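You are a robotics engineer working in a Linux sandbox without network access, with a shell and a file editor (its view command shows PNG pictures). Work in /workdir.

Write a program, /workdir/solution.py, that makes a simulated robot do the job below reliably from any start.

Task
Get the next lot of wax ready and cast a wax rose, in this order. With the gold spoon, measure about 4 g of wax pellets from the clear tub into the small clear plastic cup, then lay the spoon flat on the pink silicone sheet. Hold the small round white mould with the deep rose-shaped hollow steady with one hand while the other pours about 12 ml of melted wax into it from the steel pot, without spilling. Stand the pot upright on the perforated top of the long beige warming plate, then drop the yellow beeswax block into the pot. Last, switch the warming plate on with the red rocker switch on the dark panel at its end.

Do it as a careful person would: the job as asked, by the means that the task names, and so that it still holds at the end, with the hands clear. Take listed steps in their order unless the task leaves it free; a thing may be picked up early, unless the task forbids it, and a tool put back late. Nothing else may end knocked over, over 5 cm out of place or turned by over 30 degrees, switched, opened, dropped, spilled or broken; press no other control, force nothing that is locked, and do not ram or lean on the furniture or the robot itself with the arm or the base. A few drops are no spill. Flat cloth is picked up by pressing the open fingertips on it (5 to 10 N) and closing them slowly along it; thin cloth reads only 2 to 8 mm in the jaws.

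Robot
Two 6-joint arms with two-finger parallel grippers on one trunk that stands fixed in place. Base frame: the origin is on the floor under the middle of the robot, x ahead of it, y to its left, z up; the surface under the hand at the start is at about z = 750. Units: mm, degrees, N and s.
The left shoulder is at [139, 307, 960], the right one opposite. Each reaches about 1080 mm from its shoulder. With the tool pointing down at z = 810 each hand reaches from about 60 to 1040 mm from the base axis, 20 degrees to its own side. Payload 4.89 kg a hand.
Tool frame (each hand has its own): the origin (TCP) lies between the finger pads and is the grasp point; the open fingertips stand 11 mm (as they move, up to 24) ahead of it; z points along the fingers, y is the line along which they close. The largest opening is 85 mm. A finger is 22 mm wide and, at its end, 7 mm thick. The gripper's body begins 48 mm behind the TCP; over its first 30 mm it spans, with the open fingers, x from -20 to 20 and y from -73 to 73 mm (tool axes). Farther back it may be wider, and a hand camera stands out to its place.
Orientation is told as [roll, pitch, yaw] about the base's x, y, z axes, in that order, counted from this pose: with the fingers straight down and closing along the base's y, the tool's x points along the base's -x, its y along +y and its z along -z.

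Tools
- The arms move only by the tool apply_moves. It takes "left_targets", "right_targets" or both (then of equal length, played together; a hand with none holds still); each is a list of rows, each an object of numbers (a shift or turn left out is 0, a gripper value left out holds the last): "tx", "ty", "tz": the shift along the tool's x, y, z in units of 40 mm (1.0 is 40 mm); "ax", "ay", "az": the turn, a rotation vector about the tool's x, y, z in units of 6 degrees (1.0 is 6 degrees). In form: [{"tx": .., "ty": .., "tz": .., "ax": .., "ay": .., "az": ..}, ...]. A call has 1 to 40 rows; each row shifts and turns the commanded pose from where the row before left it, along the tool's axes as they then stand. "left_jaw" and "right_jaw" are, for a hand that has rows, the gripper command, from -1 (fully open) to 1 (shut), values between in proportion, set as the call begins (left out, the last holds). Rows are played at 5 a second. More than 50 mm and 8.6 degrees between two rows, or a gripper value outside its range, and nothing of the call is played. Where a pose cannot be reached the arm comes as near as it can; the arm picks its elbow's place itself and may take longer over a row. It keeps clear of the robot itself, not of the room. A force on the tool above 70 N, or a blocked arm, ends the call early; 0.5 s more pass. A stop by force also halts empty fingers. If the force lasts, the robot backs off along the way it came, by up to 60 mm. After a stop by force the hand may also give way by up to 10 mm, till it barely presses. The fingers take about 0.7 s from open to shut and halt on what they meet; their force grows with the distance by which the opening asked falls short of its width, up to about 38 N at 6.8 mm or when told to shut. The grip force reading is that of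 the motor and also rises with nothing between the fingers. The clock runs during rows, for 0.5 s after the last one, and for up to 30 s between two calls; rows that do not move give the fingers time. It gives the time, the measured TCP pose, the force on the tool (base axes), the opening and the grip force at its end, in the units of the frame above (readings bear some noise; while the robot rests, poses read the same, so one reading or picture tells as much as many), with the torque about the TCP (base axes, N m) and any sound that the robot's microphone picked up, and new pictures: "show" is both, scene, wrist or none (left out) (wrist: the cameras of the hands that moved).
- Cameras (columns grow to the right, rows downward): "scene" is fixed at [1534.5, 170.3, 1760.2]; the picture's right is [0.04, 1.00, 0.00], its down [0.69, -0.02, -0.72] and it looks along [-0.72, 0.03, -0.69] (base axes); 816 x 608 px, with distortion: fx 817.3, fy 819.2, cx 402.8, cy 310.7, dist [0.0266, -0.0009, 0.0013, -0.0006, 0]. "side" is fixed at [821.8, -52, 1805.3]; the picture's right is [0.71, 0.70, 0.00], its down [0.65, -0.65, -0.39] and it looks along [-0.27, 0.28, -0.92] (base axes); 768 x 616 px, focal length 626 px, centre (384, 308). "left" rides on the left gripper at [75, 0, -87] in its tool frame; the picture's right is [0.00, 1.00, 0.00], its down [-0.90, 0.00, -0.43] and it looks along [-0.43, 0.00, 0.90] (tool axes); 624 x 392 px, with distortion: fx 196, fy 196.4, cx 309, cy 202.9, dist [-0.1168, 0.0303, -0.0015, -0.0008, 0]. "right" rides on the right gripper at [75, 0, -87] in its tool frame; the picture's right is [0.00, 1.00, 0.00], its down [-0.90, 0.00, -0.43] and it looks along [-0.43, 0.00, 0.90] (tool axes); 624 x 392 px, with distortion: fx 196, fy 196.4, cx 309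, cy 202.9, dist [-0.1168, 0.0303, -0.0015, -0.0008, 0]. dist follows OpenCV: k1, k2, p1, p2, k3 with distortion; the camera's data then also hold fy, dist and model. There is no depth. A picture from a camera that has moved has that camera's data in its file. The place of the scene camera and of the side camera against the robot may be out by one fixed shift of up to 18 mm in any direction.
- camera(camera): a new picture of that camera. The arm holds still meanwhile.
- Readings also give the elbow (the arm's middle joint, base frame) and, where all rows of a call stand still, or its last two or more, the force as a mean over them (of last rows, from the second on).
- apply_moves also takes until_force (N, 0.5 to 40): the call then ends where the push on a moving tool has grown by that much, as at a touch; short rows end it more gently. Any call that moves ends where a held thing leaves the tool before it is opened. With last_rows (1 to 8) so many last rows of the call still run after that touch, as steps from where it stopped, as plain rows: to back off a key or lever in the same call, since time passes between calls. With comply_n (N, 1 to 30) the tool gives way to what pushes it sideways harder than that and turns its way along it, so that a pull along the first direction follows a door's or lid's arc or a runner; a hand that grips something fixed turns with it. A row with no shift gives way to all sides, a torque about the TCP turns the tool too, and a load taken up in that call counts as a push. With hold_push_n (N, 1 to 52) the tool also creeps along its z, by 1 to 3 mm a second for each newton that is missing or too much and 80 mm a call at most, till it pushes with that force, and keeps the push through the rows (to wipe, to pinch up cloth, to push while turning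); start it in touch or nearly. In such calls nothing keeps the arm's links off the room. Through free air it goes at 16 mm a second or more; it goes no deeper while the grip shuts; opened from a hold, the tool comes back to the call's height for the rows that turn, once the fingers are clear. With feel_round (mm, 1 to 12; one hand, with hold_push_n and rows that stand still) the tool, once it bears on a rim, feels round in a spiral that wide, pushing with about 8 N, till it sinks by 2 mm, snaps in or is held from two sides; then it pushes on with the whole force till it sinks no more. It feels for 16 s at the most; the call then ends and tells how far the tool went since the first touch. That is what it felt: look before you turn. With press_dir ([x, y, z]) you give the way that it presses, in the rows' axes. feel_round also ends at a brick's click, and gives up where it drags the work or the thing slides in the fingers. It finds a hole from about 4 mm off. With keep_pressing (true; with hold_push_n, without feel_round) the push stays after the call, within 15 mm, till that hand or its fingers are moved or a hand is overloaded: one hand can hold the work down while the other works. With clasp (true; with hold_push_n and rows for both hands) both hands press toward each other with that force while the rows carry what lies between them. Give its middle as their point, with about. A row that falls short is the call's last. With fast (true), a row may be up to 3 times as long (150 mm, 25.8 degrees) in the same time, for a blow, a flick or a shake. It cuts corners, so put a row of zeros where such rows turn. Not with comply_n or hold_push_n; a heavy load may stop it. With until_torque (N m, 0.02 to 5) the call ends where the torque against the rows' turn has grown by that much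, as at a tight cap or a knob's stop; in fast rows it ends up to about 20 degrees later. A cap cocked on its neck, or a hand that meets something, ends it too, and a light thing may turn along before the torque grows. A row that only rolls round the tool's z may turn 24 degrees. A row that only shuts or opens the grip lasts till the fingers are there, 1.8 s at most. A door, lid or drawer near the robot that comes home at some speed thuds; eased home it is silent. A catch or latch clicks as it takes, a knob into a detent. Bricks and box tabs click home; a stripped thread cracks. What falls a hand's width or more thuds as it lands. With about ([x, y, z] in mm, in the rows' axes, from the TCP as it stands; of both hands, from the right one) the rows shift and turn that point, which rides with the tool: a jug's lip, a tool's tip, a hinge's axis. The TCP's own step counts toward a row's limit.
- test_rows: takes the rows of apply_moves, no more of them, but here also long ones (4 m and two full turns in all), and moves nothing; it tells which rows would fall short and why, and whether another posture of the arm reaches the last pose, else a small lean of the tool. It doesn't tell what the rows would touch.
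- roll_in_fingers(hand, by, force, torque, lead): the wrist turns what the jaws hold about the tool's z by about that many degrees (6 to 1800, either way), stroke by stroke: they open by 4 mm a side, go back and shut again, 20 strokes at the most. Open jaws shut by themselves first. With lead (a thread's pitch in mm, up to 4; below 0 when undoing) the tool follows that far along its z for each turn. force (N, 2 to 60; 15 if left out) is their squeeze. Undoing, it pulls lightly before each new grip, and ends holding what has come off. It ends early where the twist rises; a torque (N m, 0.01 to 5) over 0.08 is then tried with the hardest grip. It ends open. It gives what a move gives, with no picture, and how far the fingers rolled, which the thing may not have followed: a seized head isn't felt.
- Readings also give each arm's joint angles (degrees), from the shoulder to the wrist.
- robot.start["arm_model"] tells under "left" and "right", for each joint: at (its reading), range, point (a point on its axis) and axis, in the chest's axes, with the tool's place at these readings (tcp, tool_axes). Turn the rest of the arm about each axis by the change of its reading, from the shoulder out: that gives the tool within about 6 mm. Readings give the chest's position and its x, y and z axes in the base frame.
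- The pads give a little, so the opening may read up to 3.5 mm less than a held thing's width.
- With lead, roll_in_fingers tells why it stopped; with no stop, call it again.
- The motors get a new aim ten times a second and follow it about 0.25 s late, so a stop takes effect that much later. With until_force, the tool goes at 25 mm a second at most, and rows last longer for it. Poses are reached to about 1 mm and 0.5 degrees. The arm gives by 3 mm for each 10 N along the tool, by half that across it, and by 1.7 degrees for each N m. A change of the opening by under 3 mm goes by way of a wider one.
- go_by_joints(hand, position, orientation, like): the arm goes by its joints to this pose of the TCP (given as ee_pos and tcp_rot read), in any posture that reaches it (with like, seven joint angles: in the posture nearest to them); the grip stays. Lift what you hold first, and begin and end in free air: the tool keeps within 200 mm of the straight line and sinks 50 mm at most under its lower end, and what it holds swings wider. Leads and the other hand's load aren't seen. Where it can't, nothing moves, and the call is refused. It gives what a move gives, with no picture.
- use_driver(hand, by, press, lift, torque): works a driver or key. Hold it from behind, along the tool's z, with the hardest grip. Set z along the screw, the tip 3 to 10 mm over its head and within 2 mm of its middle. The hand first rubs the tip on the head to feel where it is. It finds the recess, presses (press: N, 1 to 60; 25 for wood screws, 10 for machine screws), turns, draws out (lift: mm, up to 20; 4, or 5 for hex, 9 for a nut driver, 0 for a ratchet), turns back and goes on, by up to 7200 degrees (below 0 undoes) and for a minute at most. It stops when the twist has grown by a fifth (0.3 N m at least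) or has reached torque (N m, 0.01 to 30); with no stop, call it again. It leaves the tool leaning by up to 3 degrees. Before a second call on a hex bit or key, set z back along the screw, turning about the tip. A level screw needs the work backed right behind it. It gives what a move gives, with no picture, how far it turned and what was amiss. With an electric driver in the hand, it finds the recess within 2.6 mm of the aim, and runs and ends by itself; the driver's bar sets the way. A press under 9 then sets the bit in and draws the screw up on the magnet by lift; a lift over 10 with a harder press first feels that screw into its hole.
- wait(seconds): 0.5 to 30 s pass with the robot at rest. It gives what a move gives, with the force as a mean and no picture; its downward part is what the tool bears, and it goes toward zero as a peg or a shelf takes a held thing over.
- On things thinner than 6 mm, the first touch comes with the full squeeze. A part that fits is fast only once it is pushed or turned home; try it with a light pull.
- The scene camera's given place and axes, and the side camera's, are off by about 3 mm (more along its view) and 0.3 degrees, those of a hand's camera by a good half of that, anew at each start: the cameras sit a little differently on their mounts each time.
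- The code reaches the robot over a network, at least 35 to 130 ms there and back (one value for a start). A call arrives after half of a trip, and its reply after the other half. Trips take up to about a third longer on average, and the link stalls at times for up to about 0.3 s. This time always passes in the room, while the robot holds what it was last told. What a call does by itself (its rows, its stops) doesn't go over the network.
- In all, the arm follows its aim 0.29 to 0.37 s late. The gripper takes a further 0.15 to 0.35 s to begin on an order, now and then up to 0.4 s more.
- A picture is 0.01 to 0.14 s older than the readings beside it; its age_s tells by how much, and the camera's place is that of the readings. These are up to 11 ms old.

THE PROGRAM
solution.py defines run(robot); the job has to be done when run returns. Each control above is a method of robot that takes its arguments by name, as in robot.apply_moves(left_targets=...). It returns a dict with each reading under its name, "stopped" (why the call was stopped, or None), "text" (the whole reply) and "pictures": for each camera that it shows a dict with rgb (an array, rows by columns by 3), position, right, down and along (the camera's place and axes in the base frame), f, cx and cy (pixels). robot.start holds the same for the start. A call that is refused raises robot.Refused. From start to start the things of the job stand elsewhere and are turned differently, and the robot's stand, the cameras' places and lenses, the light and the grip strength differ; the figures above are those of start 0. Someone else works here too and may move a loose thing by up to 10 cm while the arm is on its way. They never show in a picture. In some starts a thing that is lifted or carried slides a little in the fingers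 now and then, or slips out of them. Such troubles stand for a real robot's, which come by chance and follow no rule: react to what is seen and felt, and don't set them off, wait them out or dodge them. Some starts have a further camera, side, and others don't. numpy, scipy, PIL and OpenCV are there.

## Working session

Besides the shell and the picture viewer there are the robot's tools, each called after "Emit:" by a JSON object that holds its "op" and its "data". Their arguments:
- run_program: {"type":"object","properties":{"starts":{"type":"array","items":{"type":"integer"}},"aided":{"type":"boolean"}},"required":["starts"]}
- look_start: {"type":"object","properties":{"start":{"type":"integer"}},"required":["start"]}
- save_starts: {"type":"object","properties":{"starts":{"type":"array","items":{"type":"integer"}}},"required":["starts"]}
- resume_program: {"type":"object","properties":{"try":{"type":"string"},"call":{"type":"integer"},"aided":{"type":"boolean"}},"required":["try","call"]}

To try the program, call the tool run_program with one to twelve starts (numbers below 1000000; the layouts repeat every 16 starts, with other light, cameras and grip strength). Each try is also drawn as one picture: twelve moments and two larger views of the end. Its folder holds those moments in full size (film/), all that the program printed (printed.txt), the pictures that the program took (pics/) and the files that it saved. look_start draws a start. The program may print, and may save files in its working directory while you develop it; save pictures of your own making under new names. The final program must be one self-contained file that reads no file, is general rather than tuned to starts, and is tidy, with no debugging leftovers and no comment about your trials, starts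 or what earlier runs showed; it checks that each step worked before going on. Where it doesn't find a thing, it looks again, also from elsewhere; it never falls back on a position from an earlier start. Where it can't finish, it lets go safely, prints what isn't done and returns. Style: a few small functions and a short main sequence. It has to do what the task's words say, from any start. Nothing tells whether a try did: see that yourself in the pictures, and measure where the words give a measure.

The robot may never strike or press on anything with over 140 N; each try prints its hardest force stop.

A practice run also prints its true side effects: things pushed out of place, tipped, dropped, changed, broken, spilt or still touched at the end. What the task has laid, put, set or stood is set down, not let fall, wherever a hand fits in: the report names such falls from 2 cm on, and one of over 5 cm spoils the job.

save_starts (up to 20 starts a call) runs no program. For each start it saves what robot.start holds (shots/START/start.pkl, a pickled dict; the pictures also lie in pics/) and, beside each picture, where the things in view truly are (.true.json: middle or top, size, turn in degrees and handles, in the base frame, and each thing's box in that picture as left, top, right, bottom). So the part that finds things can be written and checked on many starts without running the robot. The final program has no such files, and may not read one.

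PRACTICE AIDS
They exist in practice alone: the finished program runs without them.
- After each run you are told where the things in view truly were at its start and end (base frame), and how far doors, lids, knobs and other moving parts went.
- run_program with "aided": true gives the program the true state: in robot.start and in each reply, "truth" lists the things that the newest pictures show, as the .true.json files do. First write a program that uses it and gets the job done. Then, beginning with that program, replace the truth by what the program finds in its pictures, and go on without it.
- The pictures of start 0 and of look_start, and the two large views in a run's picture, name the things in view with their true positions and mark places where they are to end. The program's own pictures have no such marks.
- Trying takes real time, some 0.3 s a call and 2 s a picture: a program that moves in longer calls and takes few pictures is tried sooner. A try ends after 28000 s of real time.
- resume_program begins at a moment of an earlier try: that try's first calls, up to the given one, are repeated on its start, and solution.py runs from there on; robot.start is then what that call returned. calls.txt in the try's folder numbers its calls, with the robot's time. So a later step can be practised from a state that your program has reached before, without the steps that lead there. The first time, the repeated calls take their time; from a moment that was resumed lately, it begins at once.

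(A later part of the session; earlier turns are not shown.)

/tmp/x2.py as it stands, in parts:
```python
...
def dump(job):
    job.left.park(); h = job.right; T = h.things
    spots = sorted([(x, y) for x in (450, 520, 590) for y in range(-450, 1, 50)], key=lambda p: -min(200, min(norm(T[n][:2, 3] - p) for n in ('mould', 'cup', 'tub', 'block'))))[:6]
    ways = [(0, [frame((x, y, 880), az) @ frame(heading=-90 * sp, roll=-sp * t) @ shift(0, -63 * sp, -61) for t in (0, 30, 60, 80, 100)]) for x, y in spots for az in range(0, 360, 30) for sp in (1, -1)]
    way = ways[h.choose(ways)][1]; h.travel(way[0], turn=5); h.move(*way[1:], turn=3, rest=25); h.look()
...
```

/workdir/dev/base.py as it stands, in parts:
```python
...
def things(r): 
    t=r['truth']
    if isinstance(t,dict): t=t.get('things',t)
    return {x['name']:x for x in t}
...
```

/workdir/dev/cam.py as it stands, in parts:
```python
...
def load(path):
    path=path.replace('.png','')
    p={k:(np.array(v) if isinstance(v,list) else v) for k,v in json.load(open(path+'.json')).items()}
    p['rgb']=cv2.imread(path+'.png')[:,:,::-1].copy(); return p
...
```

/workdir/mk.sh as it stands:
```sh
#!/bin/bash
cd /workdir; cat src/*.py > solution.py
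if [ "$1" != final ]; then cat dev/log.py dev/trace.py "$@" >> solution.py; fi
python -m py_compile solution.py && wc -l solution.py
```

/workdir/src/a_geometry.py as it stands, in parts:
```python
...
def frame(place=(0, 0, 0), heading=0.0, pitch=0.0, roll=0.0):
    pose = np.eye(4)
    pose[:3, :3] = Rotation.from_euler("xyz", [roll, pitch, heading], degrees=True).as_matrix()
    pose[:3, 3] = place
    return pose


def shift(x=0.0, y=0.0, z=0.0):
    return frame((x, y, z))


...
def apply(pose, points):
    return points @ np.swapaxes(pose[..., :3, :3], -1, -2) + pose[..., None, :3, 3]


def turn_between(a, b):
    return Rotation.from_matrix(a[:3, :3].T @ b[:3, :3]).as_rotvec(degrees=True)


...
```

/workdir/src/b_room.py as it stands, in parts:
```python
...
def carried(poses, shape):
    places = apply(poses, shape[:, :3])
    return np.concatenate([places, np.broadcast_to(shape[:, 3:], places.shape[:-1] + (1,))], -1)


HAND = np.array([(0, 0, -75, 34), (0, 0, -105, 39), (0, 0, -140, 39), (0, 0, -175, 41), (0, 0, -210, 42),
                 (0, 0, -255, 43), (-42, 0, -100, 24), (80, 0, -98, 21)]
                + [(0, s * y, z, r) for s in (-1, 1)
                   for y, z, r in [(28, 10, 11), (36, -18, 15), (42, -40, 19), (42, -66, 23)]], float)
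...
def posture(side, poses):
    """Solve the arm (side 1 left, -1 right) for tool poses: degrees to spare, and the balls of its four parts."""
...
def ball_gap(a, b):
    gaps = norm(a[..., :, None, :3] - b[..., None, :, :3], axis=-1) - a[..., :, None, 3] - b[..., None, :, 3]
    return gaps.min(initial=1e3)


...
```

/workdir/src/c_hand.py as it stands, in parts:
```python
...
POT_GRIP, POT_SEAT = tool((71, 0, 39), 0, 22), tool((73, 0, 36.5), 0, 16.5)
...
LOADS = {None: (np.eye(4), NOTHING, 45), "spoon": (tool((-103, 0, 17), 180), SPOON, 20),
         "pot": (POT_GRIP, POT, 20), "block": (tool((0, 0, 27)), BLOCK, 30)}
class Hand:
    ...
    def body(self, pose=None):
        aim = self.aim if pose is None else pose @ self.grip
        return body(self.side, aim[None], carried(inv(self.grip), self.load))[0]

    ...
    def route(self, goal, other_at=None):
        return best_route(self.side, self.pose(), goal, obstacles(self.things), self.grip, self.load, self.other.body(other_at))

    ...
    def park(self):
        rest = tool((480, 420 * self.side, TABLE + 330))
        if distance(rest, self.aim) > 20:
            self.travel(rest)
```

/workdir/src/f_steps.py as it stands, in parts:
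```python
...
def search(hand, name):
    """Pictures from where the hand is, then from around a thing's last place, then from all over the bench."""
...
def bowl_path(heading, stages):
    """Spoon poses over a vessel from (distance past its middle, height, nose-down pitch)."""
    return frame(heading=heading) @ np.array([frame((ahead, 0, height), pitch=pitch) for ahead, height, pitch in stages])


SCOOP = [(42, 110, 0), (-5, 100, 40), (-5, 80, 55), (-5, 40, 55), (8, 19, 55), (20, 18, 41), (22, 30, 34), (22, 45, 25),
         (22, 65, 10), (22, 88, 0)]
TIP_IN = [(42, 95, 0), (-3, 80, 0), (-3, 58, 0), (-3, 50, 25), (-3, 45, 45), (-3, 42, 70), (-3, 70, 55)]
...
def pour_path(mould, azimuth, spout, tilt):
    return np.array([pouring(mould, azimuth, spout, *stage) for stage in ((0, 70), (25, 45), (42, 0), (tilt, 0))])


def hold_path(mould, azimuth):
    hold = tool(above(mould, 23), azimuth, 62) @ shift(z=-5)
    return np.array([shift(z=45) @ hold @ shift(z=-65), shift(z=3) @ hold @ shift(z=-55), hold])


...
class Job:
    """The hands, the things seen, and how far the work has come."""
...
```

```bash
cd /workdir; grep -n -E "FAILED|stand_pot|withdraw" runs/015_start55/log.txt | cut -c1-200 | head -16; ls runs/015_start53 runs/015_start53/film | head -30
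```

```text
195:140 392.9 attempt/works/cast_rose/withdraw r 5 [416.4, -271.6, 774.6] [0.2, 62.0, -109.8] F [0.2, -0.2, 1.1] w 84.7 0.2 
196:141 395.0 attempt/works/cast_rose/withdraw r 7 [396.6, -325.4, 849.6] [0.3, 61.9, -109.7] F [0.4, -0.3, 0.5] w 84.7 0.0 
197:142 403.3 attempt/works/stand_pot/park/travel r 37 [480.0, -419.8, 1079.4] [0.0, 0.0, -0.1] F [1.0, -0.3, -1.1] w 84.7 0.0 
198:143 404.2 attempt/works/stand_pot/take_pot/pot_seated/look l 1 [538.1, -169.0, 829.7] [-0.4, 16.6, 100.4] F [0.0, 0.0, -2.4] w 34.3 26.8 
200:144 405.3 attempt/works/stand_pot/take_pot l 1 [537.4, -169.4, 830.2] [-0.3, 15.8, 100.5] F [0.3, 0.3, -2.2] w 34.3 26.1 
201:145 414.1 attempt/works/stand_pot/travel l 40 [791.1, 226.6, 924.6] [-0.3, 15.6, 33.1] F [0.3, 0.3, -2.1] w 33.6 26.4 
202:146 416.9 attempt/works/stand_pot/travel l 10 [844.1, 317.3, 924.2] [-0.7, 15.6, 16.0] F [-0.1, 0.0, -2.6] w 33.6 26.7 
203:147 417.9 attempt/works/stand_pot/pot_seated/look l 1 [844.1, 317.2, 924.3] [-0.7, 15.5, 16.0] F [0.0, -0.2, -2.0] w 33.6 26.7 
205:148 418.9 attempt/works/stand_pot l 1 [845.0, 316.2, 924.8] [-0.2, 15.9, 15.6] F [-0.6, -0.3, -2.6] w 33.6 26.6 
206:149 420.6 attempt/works/stand_pot/set_down l 4 [845.4, 316.7, 906.2] [-0.2, 15.9, 15.6] F [-0.3, 0.4, -1.6] w 33.6 26.4 
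207:150 422.9 attempt/works/stand_pot/set_down l 22 [845.4, 316.2, 897.0] [-0.2, 15.9, 15.6] F [-0.5, -0.3, -1.8] w 33.6 26.8 ["stopped in row 9 (left hand): the force on the tool changed by as much a
208:151 425.1 attempt/works/stand_pot/set_down/let_go l 5 [845.0, 316.9, 896.8] [-0.2, 15.9, 15.6] F [-0.8, 0.0, -0.4] w 49.8 0.0 
209:152 427.2 attempt/works/stand_pot/set_down/let_go l 6 [866.0, 322.3, 975.0] [-0.3, 15.6, 15.7] F [-0.1, -0.4, -0.5] w 49.8 0.1 
210:153 428.2 attempt/works/stand_pot/locate/search/look l 1 [865.9, 322.2, 975.3] [-0.3, 15.6, 15.6] F [-1.0, 0.5, 0.0] w 49.8 0.1 
212:>> FAILED the left hand has no room to work
213:>> FAILED the left hand has no clear way
runs/015_start53:
calls.txt
film
film.png
log.txt
pics
printed.txt
shots.pkl
solution.py

runs/015_start53/film:
00_0s.png
01_17s.png
02_43s.png
03_62s.png
04_85s.png
05_110s.png
06_133s.png
07_159s.png
08_191s.png
09_226s.png
10_281s.png
11_326s.png
```

```bash
cd /workdir; cat > dev/exp2.py <<'E'

# ======== probe test_rows
def real_run(robot):
    job = Job(robot); r = job.right
    m = frame((364.2, -250.2, 750)); H = hold_path(m, 135)
    job.things['plate'] = frame((775, 248, 859))
    room, way = r.route(H[0])
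    def rows(poses):
        tools = [r.aim, *poses]
        return [dict(zip(("tx", "ty", "tz", "ax", "ay", "az"), map(float, [*(inv(a) @ b)[:3, 3] / 40, *turn_between(a, b) / 6]))) for a, b in zip(tools, tools[1:])]
    for W in ([*way, H[1], H[2]], [*way], [*way, shift(-80, 80, 130) @ H[0]]):
        t = robot.r.test_rows(right_targets=rows(W)); print(len(W), {k: v for k, v in t.items() if k != 'pictures'})
E
./mk.sh dev/exp2.py
```

```text
1135 solution.py
```

Emit:
{"op": "run_program", "data": {"starts": [53], "aided": true}}

```text
start 53: the program ran to its end; ended at 1 s after 3 calls; force stops 0; side effects: none; picture: runs/016_start53/film.png
truly, at the start (base frame, mm): gold wax spoon middle [548.0, 517.0, 753.0], turned 42.0 degrees; tub of wax pellets middle [557.0, 308.0, 785.0], turned -74.0 degrees; small weighing cup middle [508.0, 184.0, 773.0], turned -155.0 degrees; pink silicone mould sheet middle [849.0, 475.0, 754.0], turned -89.0 degrees; steel melting pot middle [500.0, -90.0, 788.0], turned -90.0 degrees; white rose mould middle [364.0, -251.0, 768.0], turned -128.0 degrees; warming plate top top [776.0, 248.0, 859.0], turned -90.0 degrees; yellow beeswax block middle [366.0, 108.0, 758.0], turned -130.0 degrees; white wax petal middle [741.0, 621.0, 771.0], turned -73.0 degrees; warming plate middle [788.0, 263.0, 804.0], turned -88.0 degrees; white petal veiner middle [741.0, 621.0, 760.0], turned -73.0 degrees
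truly, at the end (base frame, mm): gold wax spoon middle [548.0, 517.0, 753.0], turned 42.0 degrees; tub of wax pellets middle [557.0, 308.0, 785.0], turned -74.0 degrees; small weighing cup middle [508.0, 184.0, 773.0], turned -155.0 degrees; pink silicone mould sheet middle [849.0, 475.0, 754.0], turned -89.0 degrees; steel melting pot middle [500.0, -90.0, 788.0], turned -90.0 degrees; white rose mould middle [364.0, -251.0, 768.0], turned -128.0 degrees; warming plate top top [776.0, 248.0, 859.0], turned -90.0 degrees; yellow beeswax block middle [366.0, 108.0, 758.0], turned -130.0 degrees; white wax petal middle [741.0, 621.0, 771.0], turned -73.0 degrees; warming plate middle [788.0, 263.0, 804.0], turned -88.0 degrees; white petal veiner middle [741.0, 621.0, 760.0], turned -73.0 degrees
, 768.0], 'size': [66.0, 66.0, 36.0], 'yaw': -128.0, 'tilt': 0, 'foot_top_z': [750.0, 786.0]}, {'name': 'warming plate top', 'top': [776.0, 248.0, 859.0], 'size': [180.0, 96.0], 'yaw': -90.0}, {'name': 'yellow beeswax block', 'centre': [366.0, 108.0, 758.0], 'size': [45.0, 30.0, 16.0], 'yaw': -130.0, 'tilt': 0, 'foot_top_z': [750.0, 766.0]}, {'name': 'white wax petal', 'centre': [741.0, 621.0, 771.0], 'size': [77.0, 100.0, 2.0], 'yaw': -73.0, 'tilt': 1, 'foot_top_z': [769.0, 772.0]}, {'name': 'warming plate', 'centre': [788.0, 263.0, 804.0], 'size': [291.0, 164.0, 109.0], 'yaw': -88.0, 'tilt': 0, 'foot_top_z': [750.0, 859.0]}, {'name': 'white petal veiner', 'centre': [741.0, 621.0, 760.0], 'size': [82.0, 106.0, 19.0], 'yaw': -73.0, 'tilt': 0, 'foot_top_z': [750.0, 769.0]}]}
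22 {'stopped': None, 'text': 'every row is in reach', 'every row is in reach': '', 'truth': [{'name': 'gold wax spoon', 'centre': [548.0, 517.0, 753.0], 'size': [150.0, 21.0, 10.0], 'yaw': 42.0, 'tilt': 2, 'foot_top_z': [745.0, 761.0]}, {'name': 'tub of wax pellets', 'centre': [557.0, 308.0, 785.0], 'size': [100.0, 98.0, 70.0], 'yaw': -74.0, 'tilt': 0, 'foot_top_z': [750.0, 820.0]}, {'name': 'small weighing cup', 'centre': [508.0, 184.0, 773.0], 'size': [52.0, 52.0, 45.0], 'yaw': -155.0, 'tilt': 0, 'foot_top_z': [750.0, 795.0]}, {'name': 'pink silicone mould sheet', 'centre': [849.0, 475.0, 754.0], 'size': [158.0, 216.0, 8.0], 'yaw': -89.0, 'tilt': 0, 'foot_top_z': [750.0, 758.0]}, {'name': 'steel melting pot', 'centre': [500.0, -90.0, 788.0], 'size': [307.0, 148.0, 76.0], 'yaw': -90.0, 'tilt': 0, 'foot_top_z': [750.0, 826.0], 'handles': [[500.0, -190.0, 819.0]]}, {'name': 'white rose mould', 'centre': [364.0, -251.0, 768.0], 'size': [66.0, 66.0, 36.0], 'yaw': -128.0, 'tilt': 0, 'foot_top_z': [750.0, 786.0]}, {'name': 'warming plate top', 'top': [776.0, 248.0, 859.0], 'size': [180.0, 96.0], 'yaw': -90.0}, {'name': 'yellow beeswax block', 'centre': [366.0, 108.0, 758.0], 'size': [45.0, 30.0, 16.0], 'yaw': -130.0, 'tilt': 0, 'foot_top_z': [750.0, 766.0]}, {'name': 'white wax petal', 'centre': [741.0, 621.0, 771.0], 'size': [77.0, 100.0, 2.0], 'yaw': -73.0, 'tilt': 1, 'foot_top_z': [769.0, 772.0]}, {'name': 'warming plate', 'centre': [788.0, 263.0, 804.0], 'size': [291.0, 164.0, 109.0], 'yaw': -88.0, 'tilt': 0, 'foot_top_z': [750.0, 859.0]}, {'name': 'white petal veiner', 'centre': [741.0, 621.0, 760.0], 'size': [82.0, 106.0, 19.0], 'yaw': -73.0, 'tilt': 0, 'foot_top_z': [750.0, 769.0]}]}
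```

```bash
cd /workdir; sed "s/'truth'.*//" runs/016_start53/printed.txt | cut -c1-700
```

```text
23 {'stopped': None, 'text': "right hand would fall short: row 23 (row 23: the arm would meet the robot's body; short by 13.0 mm and 0.0 degrees; no clear posture reaches the last pose from here; it does with the tool turned by [-11.0, -4.0, -9.0] degrees about the base axes)", 'right hand would fall short': "row 23 (row 23: the arm would meet the robot's body; short by 13.0 mm and 0.0 degrees; no clear posture reaches the last pose from here; it does with the tool turned by [-11.0, -4.0, -9.0] degrees about the base axes)", 
21 {'stopped': None, 'text': 'every row is in reach', 'every row is in reach': '', 
22 {'stopped': None, 'text': 'every row is in reach', 'every row is in reach': '', 
```

```bash
cd /workdir; cat > dev/exp2.py <<'E'

# ======== probe test_rows
def real_run(robot):
    job = Job(robot); rng = np.random.default_rng(START); out = []
    job.left.park(); job.right.park()
    t0 = time.time()
    while len(out) < 500:
        h = (job.left, job.right)[rng.integers(2)]
        m = frame((rng.uniform(290, 480) if rng.random() < .7 else rng.uniform(480, 720), h.side * rng.uniform(-350, 550), 750)); az = rng.uniform(0, 360); kind = rng.integers(5)
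        W = [hold_path(m, az), hold_path(m, az), pour_path(m, az, rng.choice([-1, 1]), 57) @ POT_SEAT, m @ bowl_path(az, SCOOP + TIP_IN) @ LOADS['spoon'][0], np.array([m @ frame(heading=az) @ POT_GRIP @ shift(z=-d) for d in (90, 0)])][kind]
        c = h.room(W)
        if c < -8: continue
        room, way = h.route(W[0])
        if room < -8: continue
        poses = [*way[:-1:2], *W]; tools = [h.aim, *poses]
        rows = [dict(zip(("tx", "ty", "tz", "ax", "ay", "az"), map(float, [*(inv(a) @ b)[:3, 3] / 40, *turn_between(a, b) / 6]))) for a, b in zip(tools, tools[1:])]
        try: text = robot.r.test_rows(**{h.name + '_targets': rows})['text']
        except robot.Refused as e: text = 'REFUSED ' + str(e)
        out.append(dict(side=h.side, kind=kind, poses=np.array(poses), nW=len(W), c=c, room=room, text=text, other=h.other.body()))
    pickle.dump(out, open('probe.pkl', 'wb')); print(len(out), sum('every row' in o['text'] for o in out))
E
./mk.sh dev/exp2.py
```

```text
1143 solution.py
```

Emit:
{"op": "run_program", "data": {"starts": [53,55,48]}}

```text
start 53: the program ran to its end; ended at 58 s after 502 calls; force stops 0; side effects: none; picture: runs/017_start53/film.png
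truly, at the start (base frame, mm): gold wax spoon middle [548.0, 517.0, 753.0], turned 42.0 degrees; tub of wax pellets middle [557.0, 308.0, 785.0], turned -74.0 degrees; small weighing cup middle [508.0, 184.0, 773.0], turned -155.0 degrees; pink silicone mould sheet middle [849.0, 475.0, 754.0], turned -89.0 degrees; steel melting pot middle [500.0, -90.0, 788.0], turned -90.0 degrees; white rose mould middle [364.0, -251.0, 768.0], turned -128.0 degrees; warming plate top top [776.0, 248.0, 859.0], turned -90.0 degrees; yellow beeswax block middle [366.0, 108.0, 758.0], turned -130.0 degrees; white wax petal middle [741.0, 621.0, 771.0], turned -73.0 degrees; warming plate middle [788.0, 263.0, 804.0], turned -88.0 degrees; white petal veiner middle [741.0, 621.0, 760.0], turned -73.0 degrees
truly, at the end (base frame, mm): gold wax spoon middle [548.0, 517.0, 753.0], turned 42.0 degrees; tub of wax pellets middle [557.0, 308.0, 785.0], turned -74.0 degrees; small weighing cup middle [508.0, 184.0, 773.0], turned -155.0 degrees; pink silicone mould sheet middle [849.0, 475.0, 754.0], turned -89.0 degrees; steel melting pot middle [500.0, -90.0, 788.0], turned -90.0 degrees; white rose mould middle [364.0, -251.0, 768.0], turned -128.0 degrees; warming plate top top [776.0, 248.0, 859.0], turned -90.0 degrees; yellow beeswax block middle [366.0, 108.0, 758.0], turned -130.0 degrees; warming plate plug middle [774.0, -558.0, 807.0], turned -90.0 degrees; dial middle [800.0, -390.0, 798.0], turned to 0.0 degrees (shut 0.0, open 355.0); warming plate cord middle [699.0, -240.0, 757.0]; warming plate middle [788.0, 263.0, 804.0], turned -88.0 degrees
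truly, parts that move: dial turns from 0 (shut) to 355 (open) degrees: 0 at the start, 0 to 0 on the way, 0 at the end
500 469

start 55: the program ran to its end; ended at 84 s after 502 calls; force stops 0; side effects: none; picture: runs/017_start55/film.png
truly, at the start (base frame, mm): gold wax spoon middle [498.0, 470.0, 753.0], turned 167.0 degrees; tub of wax pellets middle [587.0, 590.0, 785.0], turned -156.0 degrees; small weighing cup middle [616.0, 173.0, 773.0], turned 26.0 degrees; pink silicone mould sheet middle [850.0, 525.0, 754.0], turned -89.0 degrees; steel melting pot middle [459.0, 41.0, 788.0], turned 178.0 degrees; white rose mould middle [418.0, -266.0, 768.0], turned 138.0 degrees; warming plate top top [777.0, 297.0, 859.0], turned -90.0 degrees; yellow beeswax block middle [354.0, 169.0, 758.0], turned 75.0 degrees; red warming plate switch middle [837.0, 462.0, 781.0], turned to -10.0 degrees (shut -10.0, open 10.0); warming plate minus key middle [727.0, 457.0, 781.0], slid to -0.0 (shut 0.0, open 2.0); warming plate plus key middle [752.0, 458.0, 781.0], slid to -0.0 (shut 0.0, open 2.0)
truly, at the end (base frame, mm): gold wax spoon middle [498.0, 470.0, 753.0], turned 167.0 degrees; tub of wax pellets middle [587.0, 590.0, 785.0], turned -156.0 degrees; small weighing cup middle [616.0, 173.0, 773.0], turned 26.0 degrees; pink silicone mould sheet middle [850.0, 525.0, 754.0], turned -89.0 degrees; steel melting pot middle [459.0, 41.0, 788.0], turned 178.0 degrees; white rose mould middle [418.0, -266.0, 768.0], turned 138.0 degrees; warming plate top top [777.0, 297.0, 859.0], turned -90.0 degrees; yellow beeswax block middle [354.0, 169.0, 758.0], turned 75.0 degrees; red warming plate switch middle [837.0, 462.0, 781.0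], turned to -10.0 degrees (shut -10.0, open 10.0); warming plate minus key middle [727.0, 457.0, 781.0], slid to -0.0 (shut 0.0, open 2.0); warming plate plug middle [773.0, -508.0, 807.0], turned -90.0 degrees; warming plate plus key middle [752.0, 458.0, 781.0], slid to -0.0 (shut 0.0, open 2.0); warming plate middle [788.0, 313.0, 804.0], turned -88.0 degrees; dial middle [800.0, -340.0, 798.0], turned to 0.0 degrees (shut 0.0, open 355.0)
truly, parts that move: red warming plate switch turns from -10 (shut) to 10 (open) degrees: -10 at the start, -10 to -10 on the way, -10 at the end; warming plate minus key slides from 0 (shut) to 2 (open) mm: -0 at the start, -0 to -0 on the way, -0 at the end; warming plate plus key slides from 0 (shut) to 2 (open) mm: -0 at the start, -0 to -0 on the way, -0 at the end; dial turns from 0 (shut) to 355 (open) degrees: 0 at the start, 0 to 0 on the way, 0 at the end
500 473

start 48: the program ran to its end; ended at 53 s after 502 calls; force stops 0; side effects: none; picture: runs/017_start48/film.png
truly, at the start (base frame, mm): gold wax spoon middle [354.0, 311.0, 753.0], turned 86.0 degrees; tub of wax pellets middle [455.0, 546.0, 785.0], turned 37.0 degrees; small weighing cup middle [530.0, 136.0, 773.0], turned -88.0 degrees; pink silicone mould sheet middle [849.0, 475.0, 754.0], turned -89.0 degrees; steel melting pot middle [500.0, -90.0, 788.0], turned -90.0 degrees; white rose mould middle [623.0, -62.0, 768.0], turned 1.0 degrees; warming plate top top [776.0, 248.0, 859.0], turned -90.0 degrees; yellow beeswax block middle [490.0, 302.0, 758.0], turned 68.0 degrees; red warming plate switch middle [837.0, 412.0, 781.0], turned to -10.0 degrees (shut -10.0, open 10.0); warming plate minus key middle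 [727.0, 407.0, 781.0], slid to -0.0 (shut 0.0, open 2.0); warming plate plus key middle [752.0, 408.0, 781.0], slid to -0.0 (shut 0.0, open 2.0); white wax petal middle [741.0, 621.0, 771.0], turned -73.0 degrees; white petal veiner middle [741.0, 621.0, 760.0], turned -73.0 degrees; orange modelling tool middle [817.0, 589.0, 760.0], turned -132.0 degrees; hot plate knob middle [785.0, 688.0, 773.0], turned to 0.0 degrees (shut 0.0, open 240.0)
truly, at the end (base frame, mm): gold wax spoon middle [354.0, 311.0, 753.0], turned 86.0 degrees; tub of wax pellets middle [455.0, 546.0, 785.0], turned 37.0 degrees; small weighing cup middle [530.0, 136.0, 773.0], turned -88.0 degrees; pink silicone mould sheet middle [849.0, 475.0, 754.0], turned -89.0 degrees; steel melting pot middle [500.0, -90.0, 788.0], turned -90.0 degrees; white rose mould middle [623.0, -62.0, 768.0], turned 1.0 degrees; warming plate top top [776.0, 248.0, 859.0], turned -90.0 degrees; yellow beeswax block middle [490.0, 302.0, 758.0], turned 68.0 degrees; red warming plate switch middle [837.0, 412.0, 781.0], turned to -10.0 degrees (shut -10.0, open 10.0); warming plate minus key middle [727.0, 407.0, 781.0], slid to -0.0 (shut 0.0, open 2.0); warming plate plus key middle [752.0, 408.0, 781.0], slid to -0.0 (shut 0.0, open 2.0); warming plate plug middle [774.0, -558.0, 807.0], turned -90.0 degrees; dial middle [800.0, -390.0, 798.0], turned to 0.0 degrees (shut 0.0, open 355.0); warming plate cord middle [699.0, -240.0, 757.0]; warming plate middle [788.0, 263.0, 804.0], turned -88.0 degrees; kitchen timer middle [800.0, -390.0, 767.0], turned -90.0 degrees
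truly, parts that move: red warming plate switch turns from -10 (shut) to 10 (open) degrees: -10 at the start, -10 to -10 on the way, -10 at the end; warming plate minus key slides from 0 (shut) to 2 (open) mm: -0 at the start, -0 to -0 on the way, -0 at the end; warming plate plus key slides from 0 (shut) to 2 (open) mm: -0 at the start, -0 to -0 on the way, -0 at the end; hot plate knob turns from 0 (shut) to 240 (open) degrees: 0 at the start, 0 to 0 on the way, 0 at the end; dial turns from 0 (shut) to 355 (open) degrees: 0 at the start, 0 to 0 on the way, 0 at the end
500 474
```

```bash
cd /workdir; cat > /tmp/a.py <<'E'
import sys,re,collections; sys.path.insert(0,'/workdir')
from dev.D import *
O=[o for f in glob.glob('/workdir/runs/017*/probe.pkl') for o in pickle.load(open(f,'rb'))]
bad=[o for o in O if 'every row' not in o['text']]
why=collections.Counter(re.search(r'\(row \d+: ([^;]*)',o['text'])[1] if '(row' in o['text'] else o['text'][:60] for o in bad); print(why)
print('fail by model room', [(lo,sum(lo<=min(o['c'],o['room'])<hi for o in bad),sum(lo<=min(o['c'],o['room'])<hi for o in O)) for lo,hi in[(-8,0),(0,5),(5,10),(10,20),(20,99)]])
n=0
for o in bad:
    m=re.search(r'\(row (\d+): ([^;]*); short by ([\d.]+) mm and ([\d.]+)',o['text'])
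    if not m or min(o['c'],o['room'])<0: continue
    P=o['poses'][int(m[1])-1]; sp,(w,f,u,sh)=posture(o['side'],P[None]); hand=carried(P[None],HAND); A=np.concatenate([w,f,hand],1)[0]; d=np.hypot(A[:,0],A[:,1])-A[:,3]; k=d.argmin()
    n+=1
    if n<30: print(o['side'],o['kind'],'row %s/%d(-%d)'%(m[1],len(o['poses']),o['nW']),m[2][-22:],m[3],m[4],'room %.0f %.0f sp %.0f'%(o['c'],o['room'],sp),'near axis',k,A[k],'hf %.0f wsh %.0f fsh %.0f'%(ball_gap(hand,f),ball_gap(w,sh),ball_gap(f,sh)))
print(n)
E
python /tmp/a.py
```

```text
Counter({"the arm would meet the robot's body": 70, 'the arm would meet the other arm': 14})
fail by model room [(-8, np.int64(25), np.int64(67)), (0, np.int64(23), np.int64(82)), (5, np.int64(15), np.int64(81)), (10, np.int64(19), np.int64(173)), (20, np.int64(2), np.int64(1097))]
1 0 row 16/16(-3)  meet the robot's body 24.0 0.0 room 8 0 sp 16 near axis 2 [242.5 -44.7 888.5  46. ] hf -0 wsh 342 fsh 279
1 3 row 25/26(-17)  meet the robot's body 11.0 6.0 room 19 30 sp 15 near axis 2 [ 226.6 -109.   900.2   46. ] hf 7 wsh 398 fsh 291
1 3 row 23/24(-17)  meet the robot's body 18.0 10.0 room 6 30 sp 9 near axis 2 [ 209.5  222.4 1004.7   46. ] hf -6 wsh 72 fsh 92
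-1 3 row 22/23(-17)  meet the robot's body 9.0 5.0 room 23 30 sp 13 near axis 3 [ 176.9 -104.9  917.    50. ] hf 11 wsh 156 fsh 165
1 3 row 22/23(-17)  meet the robot's body 4.0 2.0 room 4 30 sp 8 near axis 3 [144.5 224.8 908.3  50. ] hf 8 wsh 17 fsh 32
-1 3 row 24/25(-17)  meet the robot's body 7.0 4.0 room 0 30 sp 9 near axis 13 [ 257.3 -438.3 1336.    58. ] hf -12 wsh 258 fsh 238
1 0 row 11/13(-3)  meet the robot's body 38.0 7.0 room 11 11 sp 16 near axis 2 [263.4  73.6 945.4  46. ] hf -1 wsh 238 fsh 225
-1 1 row 9/11(-3)  meet the robot's body 16.0 3.0 room 13 13 sp 16 near axis 2 [ 254.9 -181.7  961.5   46. ] hf 1 wsh 136 fsh 150
-1 3 row 22/23(-17)  meet the robot's body 15.0 8.0 room 13 30 sp 10 near axis 2 [ 285.  -242.3  930.3   46. ] hf 1 wsh 112 fsh 130
-1 0 row 10/12(-3)  meet the robot's body 40.0 8.0 room 4 18 sp 18 near axis 2 [ 256.6 -151.9  922.7   46. ] hf 6 wsh 163 fsh 172
-1 2 row 15/19(-4) uld meet the other arm 32.0 5.0 room 3 3 sp 14 near axis 13 [ 307.3 -123.3 1137.3   58. ] hf 50 wsh 626 fsh 292
-1 3 row 24/25(-17)  meet the robot's body 11.0 7.0 room 19 30 sp 14 near axis 2 [196.   23.8 905.7  46. ] hf 7 wsh 304 fsh 262
-1 0 row 16/19(-3)  meet the robot's body 21.0 3.0 room 9 6 sp 19 near axis 13 [ 234.6 -154.  1241.8   58. ] hf 4 wsh 594 fsh 292
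1 3 row 23/24(-17)  meet the robot's body 21.0 11.0 room 1 30 sp 8 near axis 2 [165.8  72.1 979.1  46. ] hf -11 wsh 198 fsh 199
1 1 row 13/13(-3)  meet the robot's body 15.0 0.0 room 6 2 sp 16 near axis 2 [207.7 160.5 885.9  46. ] hf 4 wsh 130 fsh 150
-1 0 row 9/12(-3)  meet the robot's body 4.0 1.0 room 4 17 sp 21 near axis 2 [ 401.  -191.5  959.5   46. ] hf 5 wsh 247 fsh 231
-1 0 row 14/16(-3)  meet the robot's body 212.0 4.0 room 8 6 sp 16 near axis 13 [ 278.8 -162.6 1217.9   58. ] hf -3 wsh 470 fsh 292
1 0 row 11/11(-3)  meet the robot's body 56.0 0.0 room 15 15 sp 17 near axis 2 [267.3 252.6 863.3  46. ] hf 9 wsh 99 fsh 108
-1 1 row 14/16(-3)  meet the robot's body 264.0 0.0 room 12 7 sp 16 near axis 3 [ 87.8 -42.8 965.9  50. ] hf 0 wsh 198 fsh 199
-1 0 row 9/12(-3)  meet the robot's body 25.0 6.0 room 4 20 sp 16 near axis 2 [ 191.7 -204.2  927.5   46. ] hf 8 wsh 73 fsh 95
1 3 row 23/24(-17)  meet the robot's body 20.0 11.0 room 5 30 sp 9 near axis 2 [250.3  79.4 939.7  46. ] hf -7 wsh 226 fsh 217
-1 0 row 13/15(-3)  meet the robot's body 79.0 0.0 room 10 5 sp 16 near axis 13 [ 267.9 -211.3 1266.4   58. ] hf 0 wsh 393 fsh 290
1 3 row 23/24(-17)  meet the robot's body 19.0 11.0 room 6 30 sp 10 near axis 2 [376.5 134.1 934.2  46. ] hf -6 wsh 264 fsh 242
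1 4 row 13/14(-2) uld meet the other arm 95.0 0.0 room 1 13 sp 25 near axis 13 [ 277.5  145.5 1200.8   58. ] hf 52 wsh 602 fsh 292
1 3 row 27/32(-17) uld meet the other arm 4.0 0.0 room 11 30 sp 32 near axis 13 [ 277.8  147.7 1202.9   58. ] hf 55 wsh 579 fsh 292
-1 0 row 10/10(-3)  meet the robot's body 28.0 0.0 room 10 4 sp 16 near axis 2 [ 359.7 -285.7  883.    46. ] hf 3 wsh 163 fsh 175
1 3 row 23/24(-17)  meet the robot's body 8.0 5.0 room 23 30 sp 13 near axis 2 [326.7 308.1 910.9  46. ] hf 11 wsh 116 fsh 133
1 0 row 13/13(-3)  meet the robot's body 59.0 0.0 room 14 7 sp 16 near axis 2 [231.  123.  870.5  46. ] hf 3 wsh 180 fsh 189
1 4 row 13/14(-2) uld meet the other arm 34.0 0.0 room 13 26 sp 29 near axis 13 [ 270.8  154.4 1216.2   58. ] hf 53 wsh 589 fsh 292
59
```

```bash
cd /workdir; cat > /tmp/a.py <<'E'
import sys,re,collections; sys.path.insert(0,'/workdir')
from dev.D import *
O=[o for f in glob.glob('/workdir/runs/017*/probe.pkl') for o in pickle.load(open(f,'rb'))]
ok=[];bad=[];oth=[[],[]]
for o in O:
    m=re.search(r'\(row (\d+): ([^;]*); short by ([\d.]+) mm and ([\d.]+)',o['text']); n=int(m[1])-1 if m else len(o['poses'])
    sp,(w,f,u,sh)=posture(o['side'],o['poses']); F=np.array([apply(inv(P),x[:,:3]) for P,x in zip(o['poses'],f)])
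    g=norm(F[:,:,None]-HAND[None,None,:,:3],axis=-1)-58-HAND[:,3]; g=g.min(1)
    ok+=[(x.min(),x.argmin(),Fi) for x,Fi in zip(g[:n],F)]
    og=[ball_gap(b,o['other']) for b in body(o['side'],o['poses'])]
    if n: oth[0].append(min(og[:n]))
    if m and 'body' in m[2]: bad.append((g[n].min(),g[n].argmin(),F[n]))
    elif m: oth[1].append(og[n])
for k in range(len(HAND)):
    a=[x[0] for x in ok if x[1]==k and x[0]<40]; b=[x[0] for x in bad if x[1]==k]
    if a or b: print(k,HAND[k],'ok',len(a),a and np.percentile(a,[0,5,20]),'bad',len(b),np.sort(b)[::-1][:12])
print('other ok',np.sort(oth[0])[:14],'bad',np.sort(oth[1]))
pickle.dump((ok,bad),open('/tmp/hf.pkl','wb'))
E
python /tmp/a.py
```

```text
1 [   0.    0. -105.   39.] ok 12 [-0.7 -0.6  1.9] bad 2 [ 0.2 -7.5]
2 [   0.    0. -140.   39.] ok 119 [ 7.5 10.7 21.1] bad 1 [8.4]
3 [   0.    0. -175.   41.] ok 108 [20.  30.1 34.3] bad 0 []
4 [   0.    0. -210.   42.] ok 9 [28.8 29.4 30.3] bad 4 [58.7 58.7 58.7 51.1]
5 [   0.    0. -255.   43.] ok 54 [25.3 27.4 29.9] bad 3 [61.4 47.9 47.7]
6 [ -42.    0. -100.   24.] ok 320 [-19.7  -5.6  -0.7] bad 5 [-11.5 -11.8 -12.6 -13.7 -14.3]
7 [ 80.   0. -98.  21.] ok 748 [-19.9  -8.4   3.4] bad 0 []
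11 [  0. -42. -66.  23.] ok 79 [1.9 2.5 8.5] bad 22 [11.2  9.4  6.5  4.8  4.4  4.2  4.   3.4  3.1  3.   2.9  1.2]
15 [  0.  42. -66.  23.] ok 81 [1.9 5.1 9.4] bad 33 [11.2  8.2  6.7  6.1  5.9  4.9  4.5  4.   3.9  3.5  3.4  3.1]
other ok [-7.9 -2.7 -2.3 -2.1  0.1  0.5  0.8  1.1  6.2  6.8  6.9  7.4  8.5  9.4] bad [-6.  -3.8 -2.4  0.8  1.4  2.5  4.2  8.3 11.5 12.9 12.9 16.2 37.3 72. ]
```

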